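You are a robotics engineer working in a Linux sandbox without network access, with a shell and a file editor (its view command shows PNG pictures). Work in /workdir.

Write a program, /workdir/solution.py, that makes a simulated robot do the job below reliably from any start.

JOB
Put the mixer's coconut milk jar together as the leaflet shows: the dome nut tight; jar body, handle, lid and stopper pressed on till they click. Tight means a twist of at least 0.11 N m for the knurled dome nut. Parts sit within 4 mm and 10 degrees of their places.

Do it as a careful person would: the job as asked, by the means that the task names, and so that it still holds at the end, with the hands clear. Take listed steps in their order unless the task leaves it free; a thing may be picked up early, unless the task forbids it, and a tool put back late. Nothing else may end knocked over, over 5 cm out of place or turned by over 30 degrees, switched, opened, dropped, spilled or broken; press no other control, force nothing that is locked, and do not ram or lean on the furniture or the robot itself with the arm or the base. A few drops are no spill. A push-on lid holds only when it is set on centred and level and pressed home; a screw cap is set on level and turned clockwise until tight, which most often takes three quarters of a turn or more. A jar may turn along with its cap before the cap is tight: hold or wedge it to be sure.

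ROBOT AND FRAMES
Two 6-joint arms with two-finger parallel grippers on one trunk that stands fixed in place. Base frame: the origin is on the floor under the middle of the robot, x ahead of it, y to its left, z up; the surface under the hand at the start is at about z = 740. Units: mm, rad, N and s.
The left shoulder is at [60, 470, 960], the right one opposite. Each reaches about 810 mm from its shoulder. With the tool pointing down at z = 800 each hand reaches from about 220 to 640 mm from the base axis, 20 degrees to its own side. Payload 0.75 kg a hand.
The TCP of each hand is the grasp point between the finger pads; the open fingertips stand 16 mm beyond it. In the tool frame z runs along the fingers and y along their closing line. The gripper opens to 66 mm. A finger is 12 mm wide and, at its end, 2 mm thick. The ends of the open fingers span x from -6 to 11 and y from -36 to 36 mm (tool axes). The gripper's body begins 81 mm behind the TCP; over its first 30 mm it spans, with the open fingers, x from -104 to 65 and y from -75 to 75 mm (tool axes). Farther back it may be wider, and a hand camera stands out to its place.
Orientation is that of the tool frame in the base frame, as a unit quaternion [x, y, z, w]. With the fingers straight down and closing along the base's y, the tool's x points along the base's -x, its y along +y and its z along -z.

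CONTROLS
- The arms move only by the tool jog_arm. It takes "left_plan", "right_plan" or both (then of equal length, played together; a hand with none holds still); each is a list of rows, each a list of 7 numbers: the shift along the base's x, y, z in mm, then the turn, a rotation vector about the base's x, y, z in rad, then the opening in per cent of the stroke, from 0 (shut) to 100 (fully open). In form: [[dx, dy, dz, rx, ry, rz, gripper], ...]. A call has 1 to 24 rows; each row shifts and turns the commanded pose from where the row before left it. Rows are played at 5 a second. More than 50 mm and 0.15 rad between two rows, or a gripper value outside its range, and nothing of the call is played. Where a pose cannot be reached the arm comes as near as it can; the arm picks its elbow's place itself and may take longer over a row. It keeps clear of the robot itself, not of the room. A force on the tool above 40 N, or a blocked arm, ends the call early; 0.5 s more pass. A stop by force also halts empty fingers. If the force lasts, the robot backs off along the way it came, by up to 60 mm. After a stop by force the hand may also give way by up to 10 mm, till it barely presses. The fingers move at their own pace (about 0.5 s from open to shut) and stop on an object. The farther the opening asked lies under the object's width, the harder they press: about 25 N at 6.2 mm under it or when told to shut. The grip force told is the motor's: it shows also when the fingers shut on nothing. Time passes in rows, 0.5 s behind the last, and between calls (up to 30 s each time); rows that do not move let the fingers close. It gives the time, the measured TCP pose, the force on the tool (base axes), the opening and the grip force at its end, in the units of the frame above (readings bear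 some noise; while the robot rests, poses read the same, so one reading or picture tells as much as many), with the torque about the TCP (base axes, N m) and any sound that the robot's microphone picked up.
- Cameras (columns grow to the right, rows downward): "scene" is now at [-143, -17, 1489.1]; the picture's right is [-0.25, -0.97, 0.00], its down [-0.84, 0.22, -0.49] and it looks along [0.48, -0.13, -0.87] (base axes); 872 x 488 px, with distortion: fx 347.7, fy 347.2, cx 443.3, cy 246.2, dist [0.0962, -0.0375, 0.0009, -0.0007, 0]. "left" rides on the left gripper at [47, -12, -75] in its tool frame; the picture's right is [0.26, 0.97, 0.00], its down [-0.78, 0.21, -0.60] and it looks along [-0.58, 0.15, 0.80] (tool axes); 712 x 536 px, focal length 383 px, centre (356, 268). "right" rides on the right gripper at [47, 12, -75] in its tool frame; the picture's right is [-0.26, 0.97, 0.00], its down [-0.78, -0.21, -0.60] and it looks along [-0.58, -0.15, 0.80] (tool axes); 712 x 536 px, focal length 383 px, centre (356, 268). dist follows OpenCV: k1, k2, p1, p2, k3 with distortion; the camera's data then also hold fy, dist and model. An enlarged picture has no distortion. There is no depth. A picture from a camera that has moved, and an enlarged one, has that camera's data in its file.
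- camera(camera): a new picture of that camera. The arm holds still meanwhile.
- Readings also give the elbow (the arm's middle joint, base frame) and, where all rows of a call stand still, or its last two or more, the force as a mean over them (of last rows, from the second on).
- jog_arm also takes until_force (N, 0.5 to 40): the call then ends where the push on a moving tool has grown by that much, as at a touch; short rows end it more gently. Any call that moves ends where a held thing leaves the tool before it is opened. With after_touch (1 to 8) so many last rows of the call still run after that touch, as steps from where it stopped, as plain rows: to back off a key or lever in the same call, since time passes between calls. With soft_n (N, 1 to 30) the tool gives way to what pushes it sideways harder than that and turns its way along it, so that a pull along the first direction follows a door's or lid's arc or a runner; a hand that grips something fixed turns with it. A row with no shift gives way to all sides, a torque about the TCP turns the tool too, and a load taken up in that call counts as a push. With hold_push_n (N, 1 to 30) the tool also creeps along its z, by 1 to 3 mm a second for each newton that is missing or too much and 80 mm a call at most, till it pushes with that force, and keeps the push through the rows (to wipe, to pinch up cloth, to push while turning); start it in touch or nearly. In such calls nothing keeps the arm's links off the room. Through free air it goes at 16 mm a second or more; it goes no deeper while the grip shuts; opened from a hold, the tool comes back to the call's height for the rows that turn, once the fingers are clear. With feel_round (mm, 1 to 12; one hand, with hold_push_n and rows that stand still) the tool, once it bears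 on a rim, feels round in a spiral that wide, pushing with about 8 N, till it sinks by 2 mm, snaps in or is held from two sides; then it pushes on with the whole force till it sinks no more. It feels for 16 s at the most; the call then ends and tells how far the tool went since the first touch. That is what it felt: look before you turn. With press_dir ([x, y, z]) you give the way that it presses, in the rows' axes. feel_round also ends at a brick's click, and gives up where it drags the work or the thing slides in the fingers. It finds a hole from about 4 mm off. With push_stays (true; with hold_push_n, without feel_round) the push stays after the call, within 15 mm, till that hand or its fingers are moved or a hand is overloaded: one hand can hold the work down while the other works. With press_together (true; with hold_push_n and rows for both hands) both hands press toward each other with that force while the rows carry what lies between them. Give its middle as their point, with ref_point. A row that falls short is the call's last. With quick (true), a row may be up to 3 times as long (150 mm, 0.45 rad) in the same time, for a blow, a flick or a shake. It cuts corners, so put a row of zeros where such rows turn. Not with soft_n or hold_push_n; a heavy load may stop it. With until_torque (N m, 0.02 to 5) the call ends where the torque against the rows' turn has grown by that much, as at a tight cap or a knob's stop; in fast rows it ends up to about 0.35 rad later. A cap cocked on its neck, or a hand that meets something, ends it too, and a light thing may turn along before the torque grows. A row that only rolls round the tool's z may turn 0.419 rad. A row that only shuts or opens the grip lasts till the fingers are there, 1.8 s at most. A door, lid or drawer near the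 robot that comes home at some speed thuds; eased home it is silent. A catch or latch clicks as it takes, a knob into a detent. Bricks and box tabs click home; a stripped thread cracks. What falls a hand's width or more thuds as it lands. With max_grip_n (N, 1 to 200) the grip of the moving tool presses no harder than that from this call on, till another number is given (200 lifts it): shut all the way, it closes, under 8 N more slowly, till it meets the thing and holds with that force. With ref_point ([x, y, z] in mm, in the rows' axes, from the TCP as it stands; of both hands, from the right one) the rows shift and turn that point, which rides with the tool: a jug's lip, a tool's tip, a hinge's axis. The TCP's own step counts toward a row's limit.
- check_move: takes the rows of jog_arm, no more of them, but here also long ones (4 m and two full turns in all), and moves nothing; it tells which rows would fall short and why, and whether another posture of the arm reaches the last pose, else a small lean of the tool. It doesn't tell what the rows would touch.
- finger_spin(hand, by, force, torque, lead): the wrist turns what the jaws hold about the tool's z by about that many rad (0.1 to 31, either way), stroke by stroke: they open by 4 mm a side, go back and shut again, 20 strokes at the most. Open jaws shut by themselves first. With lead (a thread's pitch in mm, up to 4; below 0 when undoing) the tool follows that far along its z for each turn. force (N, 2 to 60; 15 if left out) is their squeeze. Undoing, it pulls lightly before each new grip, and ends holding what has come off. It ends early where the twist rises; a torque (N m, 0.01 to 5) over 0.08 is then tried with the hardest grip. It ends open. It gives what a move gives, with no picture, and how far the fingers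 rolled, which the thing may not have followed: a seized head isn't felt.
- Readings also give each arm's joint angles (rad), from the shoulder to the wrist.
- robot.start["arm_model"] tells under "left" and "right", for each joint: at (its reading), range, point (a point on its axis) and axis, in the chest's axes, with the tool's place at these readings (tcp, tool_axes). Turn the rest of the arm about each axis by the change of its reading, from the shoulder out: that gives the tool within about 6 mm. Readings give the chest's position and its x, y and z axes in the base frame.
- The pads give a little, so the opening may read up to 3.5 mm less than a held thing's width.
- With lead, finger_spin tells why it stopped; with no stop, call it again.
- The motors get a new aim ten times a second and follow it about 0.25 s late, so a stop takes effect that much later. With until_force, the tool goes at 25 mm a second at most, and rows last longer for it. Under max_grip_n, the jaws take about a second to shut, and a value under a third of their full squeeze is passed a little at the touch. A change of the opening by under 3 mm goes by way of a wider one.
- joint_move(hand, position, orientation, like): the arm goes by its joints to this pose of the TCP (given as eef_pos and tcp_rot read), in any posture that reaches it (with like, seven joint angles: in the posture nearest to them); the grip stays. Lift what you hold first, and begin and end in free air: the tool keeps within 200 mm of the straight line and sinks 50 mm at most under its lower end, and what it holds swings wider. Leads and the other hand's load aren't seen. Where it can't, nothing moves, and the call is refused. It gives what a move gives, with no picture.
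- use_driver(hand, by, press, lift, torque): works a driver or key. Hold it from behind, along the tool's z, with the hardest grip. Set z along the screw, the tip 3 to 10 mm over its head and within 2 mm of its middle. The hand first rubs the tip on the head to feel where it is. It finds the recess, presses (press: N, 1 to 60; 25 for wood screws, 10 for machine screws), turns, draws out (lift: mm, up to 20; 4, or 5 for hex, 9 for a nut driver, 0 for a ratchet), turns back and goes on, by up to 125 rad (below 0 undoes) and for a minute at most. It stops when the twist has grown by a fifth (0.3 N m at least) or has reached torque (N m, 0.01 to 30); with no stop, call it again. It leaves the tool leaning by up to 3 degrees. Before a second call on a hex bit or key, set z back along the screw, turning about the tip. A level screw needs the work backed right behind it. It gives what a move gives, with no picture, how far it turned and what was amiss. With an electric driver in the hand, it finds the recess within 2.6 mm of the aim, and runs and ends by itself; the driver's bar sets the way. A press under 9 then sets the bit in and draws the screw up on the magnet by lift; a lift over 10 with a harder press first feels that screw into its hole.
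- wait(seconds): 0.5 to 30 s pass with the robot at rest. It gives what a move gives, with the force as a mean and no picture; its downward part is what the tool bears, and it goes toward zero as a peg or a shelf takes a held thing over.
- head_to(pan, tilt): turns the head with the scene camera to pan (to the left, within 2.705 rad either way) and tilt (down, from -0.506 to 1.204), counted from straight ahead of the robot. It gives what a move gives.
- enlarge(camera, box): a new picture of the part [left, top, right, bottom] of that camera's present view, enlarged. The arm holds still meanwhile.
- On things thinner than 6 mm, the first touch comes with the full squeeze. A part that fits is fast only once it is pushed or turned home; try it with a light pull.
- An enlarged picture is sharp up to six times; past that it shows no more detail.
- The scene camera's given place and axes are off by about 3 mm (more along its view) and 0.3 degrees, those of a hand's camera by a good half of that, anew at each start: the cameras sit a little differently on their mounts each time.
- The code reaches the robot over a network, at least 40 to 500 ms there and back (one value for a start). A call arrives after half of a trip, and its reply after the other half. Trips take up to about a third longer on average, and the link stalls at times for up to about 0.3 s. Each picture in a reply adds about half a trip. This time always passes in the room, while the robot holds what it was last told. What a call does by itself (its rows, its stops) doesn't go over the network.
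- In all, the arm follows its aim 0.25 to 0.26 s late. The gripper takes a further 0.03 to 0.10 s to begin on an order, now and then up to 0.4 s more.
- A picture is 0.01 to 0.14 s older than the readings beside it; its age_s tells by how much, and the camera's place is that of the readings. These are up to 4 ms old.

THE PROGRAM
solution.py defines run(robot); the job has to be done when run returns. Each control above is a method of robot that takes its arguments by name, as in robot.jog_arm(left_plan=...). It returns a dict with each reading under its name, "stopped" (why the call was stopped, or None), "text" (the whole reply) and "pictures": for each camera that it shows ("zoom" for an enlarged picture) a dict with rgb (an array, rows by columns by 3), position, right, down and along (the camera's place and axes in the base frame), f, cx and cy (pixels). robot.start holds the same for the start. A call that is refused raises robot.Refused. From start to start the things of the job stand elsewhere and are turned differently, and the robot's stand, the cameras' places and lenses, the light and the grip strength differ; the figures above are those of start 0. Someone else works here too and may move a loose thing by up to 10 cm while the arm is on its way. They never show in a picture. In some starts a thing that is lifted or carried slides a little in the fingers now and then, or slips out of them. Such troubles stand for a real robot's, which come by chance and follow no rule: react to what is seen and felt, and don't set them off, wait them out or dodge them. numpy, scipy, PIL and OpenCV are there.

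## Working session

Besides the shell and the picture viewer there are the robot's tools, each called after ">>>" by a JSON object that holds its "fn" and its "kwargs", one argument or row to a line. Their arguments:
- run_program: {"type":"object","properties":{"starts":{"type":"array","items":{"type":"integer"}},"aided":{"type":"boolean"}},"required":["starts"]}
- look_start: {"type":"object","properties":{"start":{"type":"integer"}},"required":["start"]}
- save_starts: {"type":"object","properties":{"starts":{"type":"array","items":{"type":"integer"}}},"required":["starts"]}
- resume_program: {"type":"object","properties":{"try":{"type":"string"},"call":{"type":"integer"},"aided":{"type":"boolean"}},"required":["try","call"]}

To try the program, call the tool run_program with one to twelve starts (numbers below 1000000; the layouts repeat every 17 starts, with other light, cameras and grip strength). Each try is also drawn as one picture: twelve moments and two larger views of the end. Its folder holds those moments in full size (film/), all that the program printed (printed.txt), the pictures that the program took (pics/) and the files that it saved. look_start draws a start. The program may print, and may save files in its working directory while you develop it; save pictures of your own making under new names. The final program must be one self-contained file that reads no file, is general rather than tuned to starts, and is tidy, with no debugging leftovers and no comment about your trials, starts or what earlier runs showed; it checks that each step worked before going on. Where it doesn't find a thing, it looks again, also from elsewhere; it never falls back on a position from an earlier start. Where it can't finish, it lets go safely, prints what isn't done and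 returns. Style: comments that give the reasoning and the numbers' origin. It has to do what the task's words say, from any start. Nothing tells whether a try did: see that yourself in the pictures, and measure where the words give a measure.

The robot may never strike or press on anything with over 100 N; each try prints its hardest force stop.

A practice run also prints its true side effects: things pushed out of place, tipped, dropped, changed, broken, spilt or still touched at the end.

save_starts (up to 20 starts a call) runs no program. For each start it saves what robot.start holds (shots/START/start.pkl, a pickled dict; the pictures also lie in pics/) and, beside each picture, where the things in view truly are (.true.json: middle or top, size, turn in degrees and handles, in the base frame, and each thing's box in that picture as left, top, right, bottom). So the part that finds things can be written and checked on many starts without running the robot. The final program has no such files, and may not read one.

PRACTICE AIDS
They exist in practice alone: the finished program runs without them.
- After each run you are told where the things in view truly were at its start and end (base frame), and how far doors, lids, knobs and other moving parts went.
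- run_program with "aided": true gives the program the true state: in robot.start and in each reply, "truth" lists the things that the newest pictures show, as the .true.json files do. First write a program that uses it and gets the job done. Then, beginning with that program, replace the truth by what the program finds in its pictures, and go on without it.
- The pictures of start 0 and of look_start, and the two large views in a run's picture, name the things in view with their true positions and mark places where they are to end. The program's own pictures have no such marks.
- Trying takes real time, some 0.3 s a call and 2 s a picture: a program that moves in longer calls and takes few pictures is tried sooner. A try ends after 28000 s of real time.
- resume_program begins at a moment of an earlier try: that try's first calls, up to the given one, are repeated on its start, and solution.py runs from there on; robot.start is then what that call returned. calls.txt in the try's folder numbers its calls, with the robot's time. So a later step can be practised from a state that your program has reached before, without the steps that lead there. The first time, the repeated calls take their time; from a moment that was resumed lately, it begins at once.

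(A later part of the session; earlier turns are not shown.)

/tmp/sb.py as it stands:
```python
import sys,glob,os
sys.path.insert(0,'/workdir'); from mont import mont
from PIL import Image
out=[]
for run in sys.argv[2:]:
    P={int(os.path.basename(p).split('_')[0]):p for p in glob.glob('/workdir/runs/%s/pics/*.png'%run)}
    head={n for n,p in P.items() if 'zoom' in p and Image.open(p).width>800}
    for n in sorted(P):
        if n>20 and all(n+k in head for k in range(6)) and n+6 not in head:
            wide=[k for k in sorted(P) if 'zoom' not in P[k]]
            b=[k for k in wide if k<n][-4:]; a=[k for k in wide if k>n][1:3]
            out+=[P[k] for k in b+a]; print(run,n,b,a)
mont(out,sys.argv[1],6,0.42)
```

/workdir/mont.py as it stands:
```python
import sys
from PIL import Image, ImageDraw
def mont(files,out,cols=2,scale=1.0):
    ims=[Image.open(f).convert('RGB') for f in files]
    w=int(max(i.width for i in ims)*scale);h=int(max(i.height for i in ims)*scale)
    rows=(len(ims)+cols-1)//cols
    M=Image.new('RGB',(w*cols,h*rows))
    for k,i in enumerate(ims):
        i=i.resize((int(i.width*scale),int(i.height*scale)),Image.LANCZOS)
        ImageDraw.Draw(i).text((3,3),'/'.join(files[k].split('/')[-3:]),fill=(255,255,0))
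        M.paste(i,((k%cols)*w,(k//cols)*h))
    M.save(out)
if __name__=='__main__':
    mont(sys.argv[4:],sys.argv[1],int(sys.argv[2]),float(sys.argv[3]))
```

>>> {"fn": "run_program", "kwargs": {
  "starts": [137,140,142,143,146,147,152,153,154,164],
  "aided": false
}}

```text
start 137: the program ran to its end; ended at 438 s after 319 calls; force stops 0; side effects: none; picture: runs/059_start137/film.png
truly, at the start (base frame, mm): jar foot middle [476.0, -47.0, 779.0], turned -91.0 degrees; black seal bush middle [338.0, -240.0, 763.0], turned -90.0 degrees; four-armed beater middle [338.0, -370.0, 763.0], turned -90.0 degrees; brass spacer middle [403.0, -240.0, 763.0], turned -90.0 degrees; two-armed beater middle [418.0, -370.0, 763.0], turned -90.0 degrees; red gasket middle [335.0, -142.0, 744.0], turned 79.0 degrees; filter sleeve middle [323.0, 110.0, 801.0], turned -59.0 degrees; knurled dome nut middle [582.0, -81.0, 750.0], turned 82.0 degrees; jar body middle [506.0, 353.0, 799.0], turned -157.0 degrees; jar handle middle [629.0, 198.0, 751.0], turned 90.0 degrees; milk jar lid middle [320.0, 266.0, 767.0], turned 178.0 degrees; white stopper middle [479.0, -481.0, 755.0], turned 144.0 degrees; jar parts board middle [411.0, 179.0, 788.0], turned -93.0 degrees; beater parts board middle [438.0, -315.0, 753.0], turned -90.0 degrees
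truly, at the end (base frame, mm): jar foot middle [396.0, -34.0, 779.0], turned -179.0 degrees; black seal bush middle [395.0, -34.0, 779.0], turned -158.0 degrees; four-armed beater middle [411.0, -51.0, 780.0], turned -95.0 degrees; brass spacer middle [403.0, -240.0, 763.0], turned -90.0 degrees; two-armed beater middle [418.0, -370.0, 763.0], turned -90.0 degrees; red gasket middle [335.0, -142.0, 744.0], turned 79.0 degrees; filter sleeve middle [323.0, 110.0, 801.0], turned -59.0 degrees; knurled dome nut middle [582.0, -81.0, 750.0], turned 82.0 degrees; jar body middle [506.0, 353.0, 799.0], turned -157.0 degrees; jar handle middle [629.0, 198.0, 751.0], turned 90.0 degrees; milk jar lid middle [320.0, 266.0, 767.0], turned 178.0 degrees; white stopper middle [479.0, -481.0, 755.0], turned 144.0 degrees; beater parts board middle [438.0, -315.0, 753.0], turned -90.0 degrees; red tape gun middle [571.0, 619.0, 769.0], turned 0.0 degrees; jar parts board middle [411.0, 179.0, 788.0], turned -93.0 degrees
truly, parts that move: brown carton right top flap turns from 90 (shut) to 0 (open) degrees: -0 at the start, -0 to -0 on the way, -0 at the end; brown carton right wall turns from 90 (shut) to 0 (open) degrees: 2 at the start, 2 to 2 on the way, 2 at the end; brown carton back top flap turns from 90 (shut) to 0 (open) degrees: 0 at the start, 0 to 0 on the way, 0 at the end; brown carton right bottom flap turns from 90 (shut) to 0 (open) degrees: -0 at the start, -0 to -0 on the way, -0 at the end; brown carton back bottom flap turns from 90 (shut) to 0 (open) degrees: 0 at the start, 0 to 0 on the way, 0 at the end
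the right arm was stopped: stopped in row 11 (right hand): the held thing left the tool; the commanded pose is now the measured one
the four-armed beater is not where it was
the four-armed beater is not where it was
the four-armed beater is not where it was
the four-armed beater is not where it was
the four-armed beater is not where it was
the four-armed beater is not where it was
the four-armed beater is not where it was
the four-armed beater is not where it was
the four-armed beater is not where it was
the four-armed beater is not where it was
the four-armed beater is not where it was
the four-armed beater is not where it was
Giving up: too many setbacks
Not done: these parts are not fitted: four-armed beater, spacer, two-armed beater, nut, gasket, sleeve, body, handle, lid, stopper

start 140: the program ran to its end; ended at 1046 s after 816 calls; force stops 0; side effects: none; picture: runs/059_start140/film.png
truly, at the start (base frame, mm): jar foot middle [443.0, -120.0, 779.0], turned 85.0 degrees; black seal bush middle [372.0, -305.0, 763.0], turned -86.0 degrees; four-armed beater middle [381.0, -434.0, 763.0], turned -86.0 degrees; brass spacer middle [436.0, -300.0, 763.0], turned -86.0 degrees; two-armed beater middle [461.0, -429.0, 763.0], turned -86.0 degrees; red gasket middle [636.0, -477.0, 752.0], turned 12.0 degrees; filter sleeve middle [613.0, 218.0, 801.0], turned -54.0 degrees; knurled dome nut middle [657.0, -339.0, 750.0], turned 83.0 degrees; jar body middle [591.0, 64.0, 804.0], turned -111.0 degrees; jar handle middle [554.0, -177.0, 755.0], turned 86.0 degrees; milk jar lid middle [458.0, 245.0, 767.0], turned 82.0 degrees; white stopper middle [656.0, -86.0, 756.0], turned -83.0 degrees; beater parts board middle [477.0,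 -372.0, 753.0], turned -86.0 degrees; jar parts board middle [470.0, 134.0, 788.0], turned -88.0 degrees
truly, at the end (base frame, mm): jar foot middle [364.0, -99.0, 779.0], turned -36.0 degrees; four-armed beater middle [364.0, -98.0, 787.0], turned 146.0 degrees; two-armed beater middle [364.0, -99.0, 803.0], turned 142.0 degrees; filter sleeve middle [364.0, -101.0, 819.0], turned -70.0 degrees; knurled dome nut middle [364.0, -99.0, 817.0], turned 96.0 degrees; jar body middle [358.0, -107.0, 831.0], turned -126.0 degrees; jar handle middle [311.0, -171.0, 835.0], turned -126.0 degrees; milk jar lid middle [364.0, -99.0, 890.0], turned 161.0 degrees; white stopper middle [364.0, -99.0, 911.0], turned -127.0 degrees; beater parts board middle [477.0, -372.0, 753.0], turned -86.0 degrees; red tape gun middle [622.0, 568.0, 769.0], turned 0.0 degrees
the right arm was stopped: stopped in row 10 (right hand): the held thing left the tool; the commanded pose is now the measured one
the spacer is not where it was
the right arm was stopped: stopped in row 15 (right hand): the held thing left the tool; the commanded pose is now the measured one
the stopper is not where it was
The jar is put together.

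start 142: the program ran to its end; ended at 973 s after 806 calls; force stops 0; side effects: none; picture: runs/059_start142/film.png
truly, at the start (base frame, mm): jar foot middle [354.0, -227.0, 779.0], turned -70.0 degrees; black seal bush middle [287.0, -470.0, 763.0], turned -69.0 degrees; four-armed beater middle [333.0, -592.0, 763.0], turned -69.0 degrees; brass spacer middle [347.0, -447.0, 763.0], turned -69.0 degrees; two-armed beater middle [408.0, -563.0, 763.0], turned -69.0 degrees; red gasket middle [536.0, -578.0, 756.0], turned -13.0 degrees; filter sleeve middle [529.0, 167.0, 796.0], turned -14.0 degrees; knurled dome nut middle [575.0, -277.0, 750.0], turned -139.0 degrees; jar body middle [492.0, -29.0, 804.0], turned -77.0 degrees; jar handle middle [334.0, -24.0, 763.0], turned -31.0 degrees; milk jar lid middle [369.0, 162.0, 767.0], turned 61.0 degrees; white stopper middle [555.0, -341.0, 755.0], turned 105.0 degrees; jar parts board middle [371.0, 44.0, 788.0], turned -93.0 degrees; beater parts board middle [407.0, -505.0, 753.0], turned -69.0 degrees; jar leaflet middle [737.0, -288.0, 873.0], turned -90.0 degrees
truly, at the end (base frame, mm): jar foot middle [323.0, -171.0, 779.0], turned -169.0 degrees; jar body middle [321.0, -161.0, 831.0], turned 101.0 degrees; jar handle middle [306.0, -83.0, 835.0], turned 101.0 degrees; milk jar lid middle [323.0, -171.0, 890.0], turned -173.0 degrees; white stopper middle [323.0, -171.0, 911.0], turned -36.0 degrees; beater parts board middle [406.0, -505.0, 753.0], turned -69.0 degrees; red tape gun middle [522.0, 468.0, 769.0], turned 0.0 degrees; brown carton right bottom flap middle [407.0, 658.0, 744.0], turned to -0.0 degrees (shut 90.0, open 0.0); brown carton back bottom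 flap middle [403.0, 691.0, 751.0], turned to 0.0 degrees (shut 90.0, open 0.0); brown carton right wall middle [493.0, 658.0, 744.0], turned to 2.0 degrees (shut 90.0, open 0.0); brown carton back wall middle [493.0, 691.0, 751.0], turned to 178.0 degrees (shut 90.0, open 0.0); brown carton right top flap middle [579.0, 658.0, 744.0], turned to -0.0 degrees (shut 90.0, open 0.0)
truly, parts that move: brown carton right bottom flap turns from 90 (shut) to 0 (open) degrees: -0 at the start, -0 to -0 on the way, -0 at the end; brown carton back bottom flap turns from 90 (shut) to 0 (open) degrees: 0 at the start, 0 to 0 on the way, 0 at the end; brown carton right wall turns from 90 (shut) to 0 (open) degrees: 2 at the start, 2 to 2 on the way, 2 at the end; brown carton back wall turns from 90 (shut) to 0 (open) degrees: 178 at the start, 178 to 178 on the way, 178 at the end; brown carton right top flap turns from 90 (shut) to 0 (open) degrees: -0 at the start, -0 to -0 on the way, -0 at the end
the gasket is not in its seat
The jar is put together.

start 143: the program ran to its end; ended at 1087 s after 901 calls; force stops 0; side effects: none; picture: runs/059_start143/film.png
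truly, at the start (base frame, mm): jar foot middle [469.0, -154.0, 779.0], turned -78.0 degrees; black seal bush middle [288.0, -290.0, 763.0], turned -90.0 degrees; four-armed beater middle [288.0, -420.0, 763.0], turned -90.0 degrees; brass spacer middle [353.0, -290.0, 763.0], turned -90.0 degrees; two-armed beater middle [368.0, -420.0, 763.0], turned -90.0 degrees; red gasket middle [492.0, -373.0, 756.0], turned -175.0 degrees; filter sleeve middle [529.0, 289.0, 795.0], turned 100.0 degrees; knurled dome nut middle [573.0, -474.0, 750.0], turned 150.0 degrees; jar body middle [463.0, 40.0, 804.0], turned -111.0 degrees; jar handle middle [351.0, 28.0, 763.0], turned -174.0 degrees; milk jar lid middle [385.0, 242.0, 767.0], turned -76.0 degrees; white stopper middle [570.0, -263.0, 756.0], turned 157.0 degrees; jar parts board middle [380.0, 128.0, 788.0], turned -88.0 degrees; beater parts board middle [388.0, -365.0, 753.0], turned -90.0 degrees; jar leaflet middle [701.0, -112.0, 873.0], turned -92.0 degrees
truly, at the end (base frame, mm): jar foot middle [315.0, -172.0, 779.0], turned -126.0 degrees; four-armed beater middle [315.0, -172.0, 787.0], turned -126.0 degrees; two-armed beater middle [315.0, -173.0, 803.0], turned -127.0 degrees; red gasket middle [317.0, -172.0, 774.0], turned 90.0 degrees; filter sleeve middle [318.0, -172.0, 819.0], turned 112.0 degrees; knurled dome nut middle [315.0, -172.0, 817.0], turned 177.0 degrees; jar body middle [321.0, -164.0, 831.0], turned 54.0 degrees; jar handle middle [368.0, -100.0, 835.0], turned 54.0 degrees; milk jar lid middle [315.0, -172.0, 890.0], turned 31.0 degrees; white stopper middle [315.0, -172.0, 911.0], turned 84.0 degrees; beater parts board middle [388.0, -365.0, 753.0], turned -90.0 degrees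; red tape gun middle [522.0, 568.0, 769.0], turned 0.0 degrees; brown carton right bottom flap middle [407.0, 758.0, 744.0], turned to -0.0 degrees (shut 90.0, open 0.0)
truly, parts that move: brown carton right bottom flap turns from 90 (shut) to 0 (open) degrees: -0 at the start, -0 to -0 on the way, -0 at the end; brown carton right wall turns from 90 (shut) to 0 (open) degrees: 2 at the start, 2 to 2 on the way, 2 at the end
the foot is not where it was
the right arm was stopped: stopped in row 19 (right hand): the held thing left the tool; the commanded pose is now the measured one
The jar is put together.

start 146: the program ran to its end; ended at 1007 s after 762 calls; force stops 0; side effects: none; picture: runs/059_start146/film.png
truly, at the start (base frame, mm): jar foot middle [590.0, -200.0, 779.0], turned 80.0 degrees; black seal bush middle [389.0, -440.0, 763.0], turned -83.0 degrees; four-armed beater middle [406.0, -569.0, 763.0], turned -83.0 degrees; brass spacer middle [454.0, -432.0, 763.0], turned -83.0 degrees; two-armed beater middle [485.0, -559.0, 763.0], turned -83.0 degrees; red gasket middle [631.0, -399.0, 754.0], turned 104.0 degrees; filter sleeve middle [600.0, 201.0, 795.0], turned 43.0 degrees; knurled dome nut middle [464.0, -152.0, 750.0], turned 147.0 degrees; jar body middle [556.0, 1.0, 804.0], turned 176.0 degrees; jar handle middle [367.0, -1.0, 763.0], turned -172.0 degrees; milk jar lid middle [429.0, 185.0, 765.0], turned 34.0 degrees; white stopper middle [375.0, -301.0, 756.0], turned 156.0 degrees; jar parts board middle [474.0, 37.0, 788.0], turned -90.0 degrees; beater parts board middle [498.0, -502.0, 753.0], turned -83.0 degrees
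truly, at the end (base frame, mm): jar foot middle [360.0, -176.0, 779.0], turned 178.0 degrees; four-armed beater middle [360.0, -176.0, 787.0], turned -90.0 degrees; two-armed beater middle [360.0, -176.0, 803.0], turned -93.0 degrees; red gasket middle [360.0, -175.0, 774.0], turned -28.0 degrees; filter sleeve middle [360.0, -176.0, 819.0], turned -139.0 degrees; knurled dome nut middle [360.0, -176.0, 817.0], turned -43.0 degrees; jar body middle [360.0, -165.0, 831.0], turned 89.0 degrees; jar handle middle [361.0, -86.0, 835.0], turned 89.0 degrees; milk jar lid middle [360.0, -176.0, 890.0], turned -132.0 degrees; white stopper middle [360.0, -176.0, 911.0], turned -118.0 degrees; beater parts board middle [499.0, -502.0, 753.0], turned -83.0 degrees; brown carton right bottom flap middle [507.0, 658.0, 744.0], turned to -0.0 degrees (shut 90.0, open 0.0); brown carton back bottom flap middle [503.0, 691.0, 751.0], turned to 0.0 degrees (shut 90.0, open 0.0); red tape gun middle [621.0, 469.0, 769.0], turned 0.0 degrees
truly, parts that move: brown carton right bottom flap turns from 90 (shut) to 0 (open) degrees: -0 at the start, -0 to -0 on the way, -0 at the end; brown carton back bottom flap turns from 90 (shut) to 0 (open) degrees: 0 at the start, 0 to 0 on the way, 0 at the end; brown carton right wall turns from 90 (shut) to 0 (open) degrees: 2 at the start, 2 to 2 on the way, 2 at the end
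The jar is put together.

start 147: the program ran to its end; ended at 1210 s after 867 calls; force stops 0; side effects: none; picture: runs/059_start147/film.png
truly, at the start (base frame, mm): jar foot middle [468.0, -75.0, 779.0], turned -90.0 degrees; black seal bush middle [321.0, -303.0, 763.0], turned -80.0 degrees; four-armed beater middle [344.0, -431.0, 763.0], turned -80.0 degrees; brass spacer middle [385.0, -292.0, 763.0], turned -80.0 degrees; two-armed beater middle [423.0, -417.0, 763.0], turned -80.0 degrees; red gasket middle [572.0, -362.0, 756.0], turned 117.0 degrees; filter sleeve middle [491.0, 340.0, 796.0], turned -60.0 degrees; knurled dome nut middle [364.0, -102.0, 750.0], turned 147.0 degrees; jar body middle [569.0, 179.0, 804.0], turned -172.0 degrees; jar handle middle [425.0, 7.0, 753.0], turned 118.0 degrees; milk jar lid middle [353.0, 333.0, 764.0], turned -103.0 degrees; white stopper middle [608.0, -242.0, 755.0], turned -46.0 degrees; beater parts board middle [433.0, -359.0, 753.0], turned -80.0 degrees; jar parts board middle [438.0, 180.0, 788.0], turned -90.0 degrees; jar leaflet middle [760.0, -73.0, 873.0], turned -89.0 degrees
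truly, at the end (base frame, mm): jar foot middle [332.0, -141.0, 779.0], turned -90.0 degrees; red gasket middle [332.0, -142.0, 774.0], turned 160.0 degrees; jar body middle [332.0, -131.0, 831.0], turned 89.0 degrees; jar handle middle [333.0, -52.0, 835.0], turned 90.0 degrees; milk jar lid middle [332.0, -141.0, 890.0], turned 122.0 degrees; white stopper middle [332.0, -141.0, 911.0], turned 80.0 degrees; beater parts board middle [433.0, -359.0, 753.0], turned -80.0 degrees; red tape gun middle [572.0, 618.0, 769.0], turned 0.0 degrees; jar parts board middle [438.0, 180.0, 788.0], turned -90.0 degrees
the stopper is not in its seat
The jar is put together.

start 152: the program ran to its end; ended at 1002 s after 731 calls; force stops 0; side effects: none; picture: runs/059_start152/film.png
truly, at the start (base frame, mm): jar foot middle [528.0, -188.0, 779.0], turned -94.0 degrees; black seal bush middle [371.0, -349.0, 763.0], turned -88.0 degrees; four-armed beater middle [374.0, -479.0, 763.0], turned -88.0 degrees; brass spacer middle [436.0, -348.0, 763.0], turned -88.0 degrees; two-armed beater middle [454.0, -477.0, 763.0], turned -88.0 degrees; red gasket middle [394.0, -269.0, 751.0], turned -88.0 degrees; filter sleeve middle [491.0, 217.0, 801.0], turned -160.0 degrees; knurled dome nut middle [344.0, -137.0, 750.0], turned -127.0 degrees; jar body middle [515.0, 41.0, 804.0], turned -84.0 degrees; jar handle middle [324.0, 124.0, 763.0], turned -127.0 degrees; milk jar lid middle [347.0, 247.0, 762.0], turned 117.0 degrees; white stopper middle [569.0, -562.0, 756.0], turned -59.0 degrees; jar parts board middle [440.0, 89.0, 788.0], turned -84.0 degrees; beater parts board middle [473.0, -422.0, 753.0], turned -88.0 degrees
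truly, at the end (base frame, mm): jar foot middle [439.0, -125.0, 779.0], turned 87.0 degrees; four-armed beater middle [438.0, -125.0, 787.0], turned 88.0 degrees; red gasket middle [440.0, -125.0, 774.0], turned 176.0 degrees; filter sleeve middle [441.0, -125.0, 819.0], turned -144.0 degrees; jar body middle [428.0, -125.0, 831.0], turned 178.0 degrees; jar handle middle [349.0, -122.0, 835.0], turned 178.0 degrees; milk jar lid middle [439.0, -125.0, 890.0], turned -73.0 degrees; white stopper middle [439.0, -125.0, 911.0], turned 5.0 degrees; beater parts board middle [472.0, -422.0, 753.0], turned -88.0 degrees; red tape gun middle [572.0, 518.0, 769.0], turned 0.0 degrees; brown carton right bottom flap middle [457.0, 708.0, 744.0], turned to -0.0 degrees (shut 90.0, open 0.0); brown carton back bottom flap middle [453.0, 741.0, 751.0], turned to 0.0 degrees (shut 90.0, open 0.0)
truly, parts that move: brown carton right bottom flap turns from 90 (shut) to 0 (open) degrees: -0 at the start, -0 to -0 on the way, -0 at the end; brown carton back bottom flap turns from 90 (shut) to 0 (open) degrees: 0 at the start, 0 to 0 on the way, 0 at the end
The jar is put together.

start 153: the program ran to its end; ended at 1134 s after 803 calls; force stops 0; side effects: none; picture: runs/059_start153/film.png
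truly, at the start (base frame, mm): jar foot middle [456.0, -72.0, 779.0], turned -103.0 degrees; black seal bush middle [328.0, -251.0, 763.0], turned -86.0 degrees; four-armed beater middle [337.0, -380.0, 763.0], turned -86.0 degrees; brass spacer middle [393.0, -246.0, 763.0], turned -86.0 degrees; two-armed beater middle [417.0, -375.0, 763.0], turned -86.0 degrees; red gasket middle [503.0, -368.0, 756.0], turned -108.0 degrees; filter sleeve middle [534.0, 298.0, 801.0], turned 103.0 degrees; knurled dome nut middle [282.0, -247.0, 762.0], turned -24.0 degrees; jar body middle [520.0, 152.0, 804.0], turned -97.0 degrees; jar handle middle [355.0, -30.0, 755.0], turned -164.0 degrees; milk jar lid middle [392.0, 292.0, 767.0], turned -97.0 degrees; white stopper middle [473.0, -250.0, 768.0], turned -171.0 degrees; jar parts board middle [458.0, 216.0, 788.0], turned -97.0 degrees; beater parts board middle [433.0, -319.0, 753.0], turned -86.0 degrees
truly, at the end (base frame, mm): jar foot middle [385.0, -124.0, 779.0], turned 7.0 degrees; four-armed beater middle [385.0, -124.0, 787.0], turned 98.0 degrees; filter sleeve middle [384.0, -125.0, 819.0], turned -9.0 degrees; knurled dome nut middle [385.0, -124.0, 817.0], turned 151.0 degrees; jar body middle [386.0, -134.0, 831.0], turned -85.0 degrees; jar handle middle [394.0, -213.0, 835.0], turned -84.0 degrees; milk jar lid middle [385.0, -124.0, 890.0], turned -65.0 degrees; white stopper middle [385.0, -124.0, 911.0], turned -49.0 degrees; beater parts board middle [433.0, -319.0, 753.0], turned -86.0 degrees; jar parts board middle [458.0, 216.0, 788.0], turned -97.0 degrees; red tape gun middle [572.0, 618.0, 769.0], turned 0.0 degrees
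The jar is put together.

start 154: the program ran to its end; ended at 1359 s after 902 calls; force stops 0; side effects: none; picture: runs/059_start154/film.png
truly, at the start (base frame, mm): jar foot middle [476.0, -47.0, 779.0], turned -91.0 degrees; black seal bush middle [338.0, -240.0, 763.0], turned -90.0 degrees; four-armed beater middle [338.0, -370.0, 763.0], turned -90.0 degrees; brass spacer middle [403.0, -240.0, 763.0], turned -90.0 degrees; two-armed beater middle [418.0, -370.0, 763.0], turned -90.0 degrees; red gasket middle [335.0, -142.0, 744.0], turned 79.0 degrees; filter sleeve middle [323.0, 110.0, 801.0], turned -59.0 degrees; knurled dome nut middle [582.0, -81.0, 750.0], turned 82.0 degrees; jar body middle [506.0, 353.0, 799.0], turned -157.0 degrees; jar handle middle [629.0, 197.0, 751.0], turned 90.0 degrees; milk jar lid middle [320.0, 266.0, 767.0], turned 178.0 degrees; white stopper middle [479.0, -481.0, 755.0], turned 144.0 degrees; beater parts board middle [438.0, -315.0, 753.0], turned -90.0 degrees; jar parts board middle [411.0, 179.0, 788.0], turned -93.0 degrees; jar leaflet middle [764.0, -73.0, 873.0], turned -87.0 degrees
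truly, at the end (base frame, mm): jar foot middle [400.0, -67.0, 779.0], turned 155.0 degrees; black seal bush middle [399.0, -66.0, 778.0], turned -3.0 degrees; four-armed beater middle [400.0, -67.0, 788.0], turned -114.0 degrees; two-armed beater middle [400.0, -66.0, 804.0], turned 151.0 degrees; filter sleeve middle [397.0, -68.0, 819.0], turned 125.0 degrees; knurled dome nut middle [375.0, -76.0, 782.0], turned -67.0 degrees; jar body middle [395.0, -76.0, 831.0], turned -116.0 degrees; jar handle middle [361.0, -147.0, 835.0], turned -116.0 degrees; milk jar lid middle [400.0, -67.0, 890.0], turned -32.0 degrees; white stopper middle [400.0, -67.0, 911.0], turned -44.0 degrees; beater parts board middle [437.0, -316.0, 753.0], turned -90.0 degrees; red tape gun middle [572.0, 618.0, 769.0], turned 0.0 degrees; jar parts board middle [411.0, 179.0, 788.0], turned -93.0 degrees
truly, parts that move: brown carton right wall turns from 90 (shut) to 0 (open) degrees: 2 at the start, 2 to 2 on the way, 2 at the end
the right arm was stopped: stopped in row 17 (right hand): the held thing left the tool; the commanded pose is now the measured one
the nut is not in its seat
the right arm was stopped: stopped in row 1 (right hand): the held thing left the tool; the commanded pose is now the measured one
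The jar is put together.

start 164: the program ran to its end; ended at 1011 s after 879 calls; force stops 0; side effects: none; picture: runs/059_start164/film.png
truly, at the start (base frame, mm): jar foot middle [468.0, -75.0, 779.0], turned -90.0 degrees; black seal bush middle [321.0, -303.0, 763.0], turned -80.0 degrees; four-armed beater middle [344.0, -431.0, 763.0], turned -80.0 degrees; brass spacer middle [385.0, -292.0, 763.0], turned -80.0 degrees; two-armed beater middle [423.0, -417.0, 763.0], turned -80.0 degrees; red gasket middle [572.0, -362.0, 756.0], turned 117.0 degrees; filter sleeve middle [491.0, 340.0, 796.0], turned -60.0 degrees; knurled dome nut middle [364.0, -102.0, 750.0], turned 147.0 degrees; jar body middle [569.0, 179.0, 804.0], turned -172.0 degrees; jar handle middle [425.0, 7.0, 753.0], turned 118.0 degrees; milk jar lid middle [353.0, 333.0, 764.0], turned -103.0 degrees; white stopper middle [608.0, -242.0, 755.0], turned -46.0 degrees; jar parts board middle [438.0, 180.0, 788.0], turned -90.0 degrees; beater parts board middle [433.0, -359.0, 753.0], turned -80.0 degrees
truly, at the end (base frame, mm): jar foot middle [439.0, -136.0, 779.0], turned 64.0 degrees; jar body middle [435.0, -146.0, 831.0], turned -116.0 degrees; jar handle middle [400.0, -217.0, 835.0], turned -115.0 degrees; milk jar lid middle [439.0, -136.0, 890.0], turned 114.0 degrees; white stopper middle [439.0, -136.0, 911.0], turned 173.0 degrees; beater parts board middle [432.0, -359.0, 753.0], turned -79.0 degrees; red tape gun middle [572.0, 618.0, 769.0], turned 0.0 degrees; jar parts board middle [438.0, 180.0, 788.0], turned -90.0 degrees
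truly, parts that move: brown carton right bottom flap turns from 90 (shut) to 0 (open) degrees: -0 at the start, -0 to -0 on the way, -0 at the end
the left arm was stopped: stopped in row 8 (left hand): the held thing left the tool; the commanded pose is now the measured one
The jar is put together.
```

```bash
cd /workdir; rm -f /tmp/m.png /tmp/m2.png; python3 /tmp/sb.py /tmp/m3.png 059_start154 059_start137 | head -6; grep joint_move runs/059_start154/calls.txt runs/059_start137/calls.txt; cd runs/059_start154; python3 ../../mont.py /tmp/m.png 7 0.38 $(ls pics/*.png | grep -v zoom | awk -F'[/_]' '$2>=225 && $2<=480' | head -42); cd ../059_start137;  python3 ../../mont.py /tmp/m2.png 6 0.36 $(ls pics/*.png | awk -F'[/_]' '$2>=108 && $2<=165' | head -30)
```

```text
059_start154 442 [415, 425, 435, 438] [450, 453]
059_start154 523 [503, 505, 508, 514] [532, 535]
059_start137 139 [118, 121, 124, 130] [148, 152]
059_start137 157 [147, 148, 152, 153] [166, 169]
059_start137 175 [165, 166, 169, 170] [184, 187]
059_start137 193 [183, 184, 187, 188] [202, 205]
runs/059_start154/calls.txt:1 1.1 s joint_move
runs/059_start154/calls.txt:2 2.2 s joint_move
runs/059_start154/calls.txt:326 475.9 s joint_move
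runs/059_start154/calls.txt:473 732.9 s joint_move
runs/059_start137/calls.txt:1 1.0 s joint_move
runs/059_start137/calls.txt:2 1.9 s joint_move
runs/059_start137/calls.txt:116 141.8 s joint_move
```

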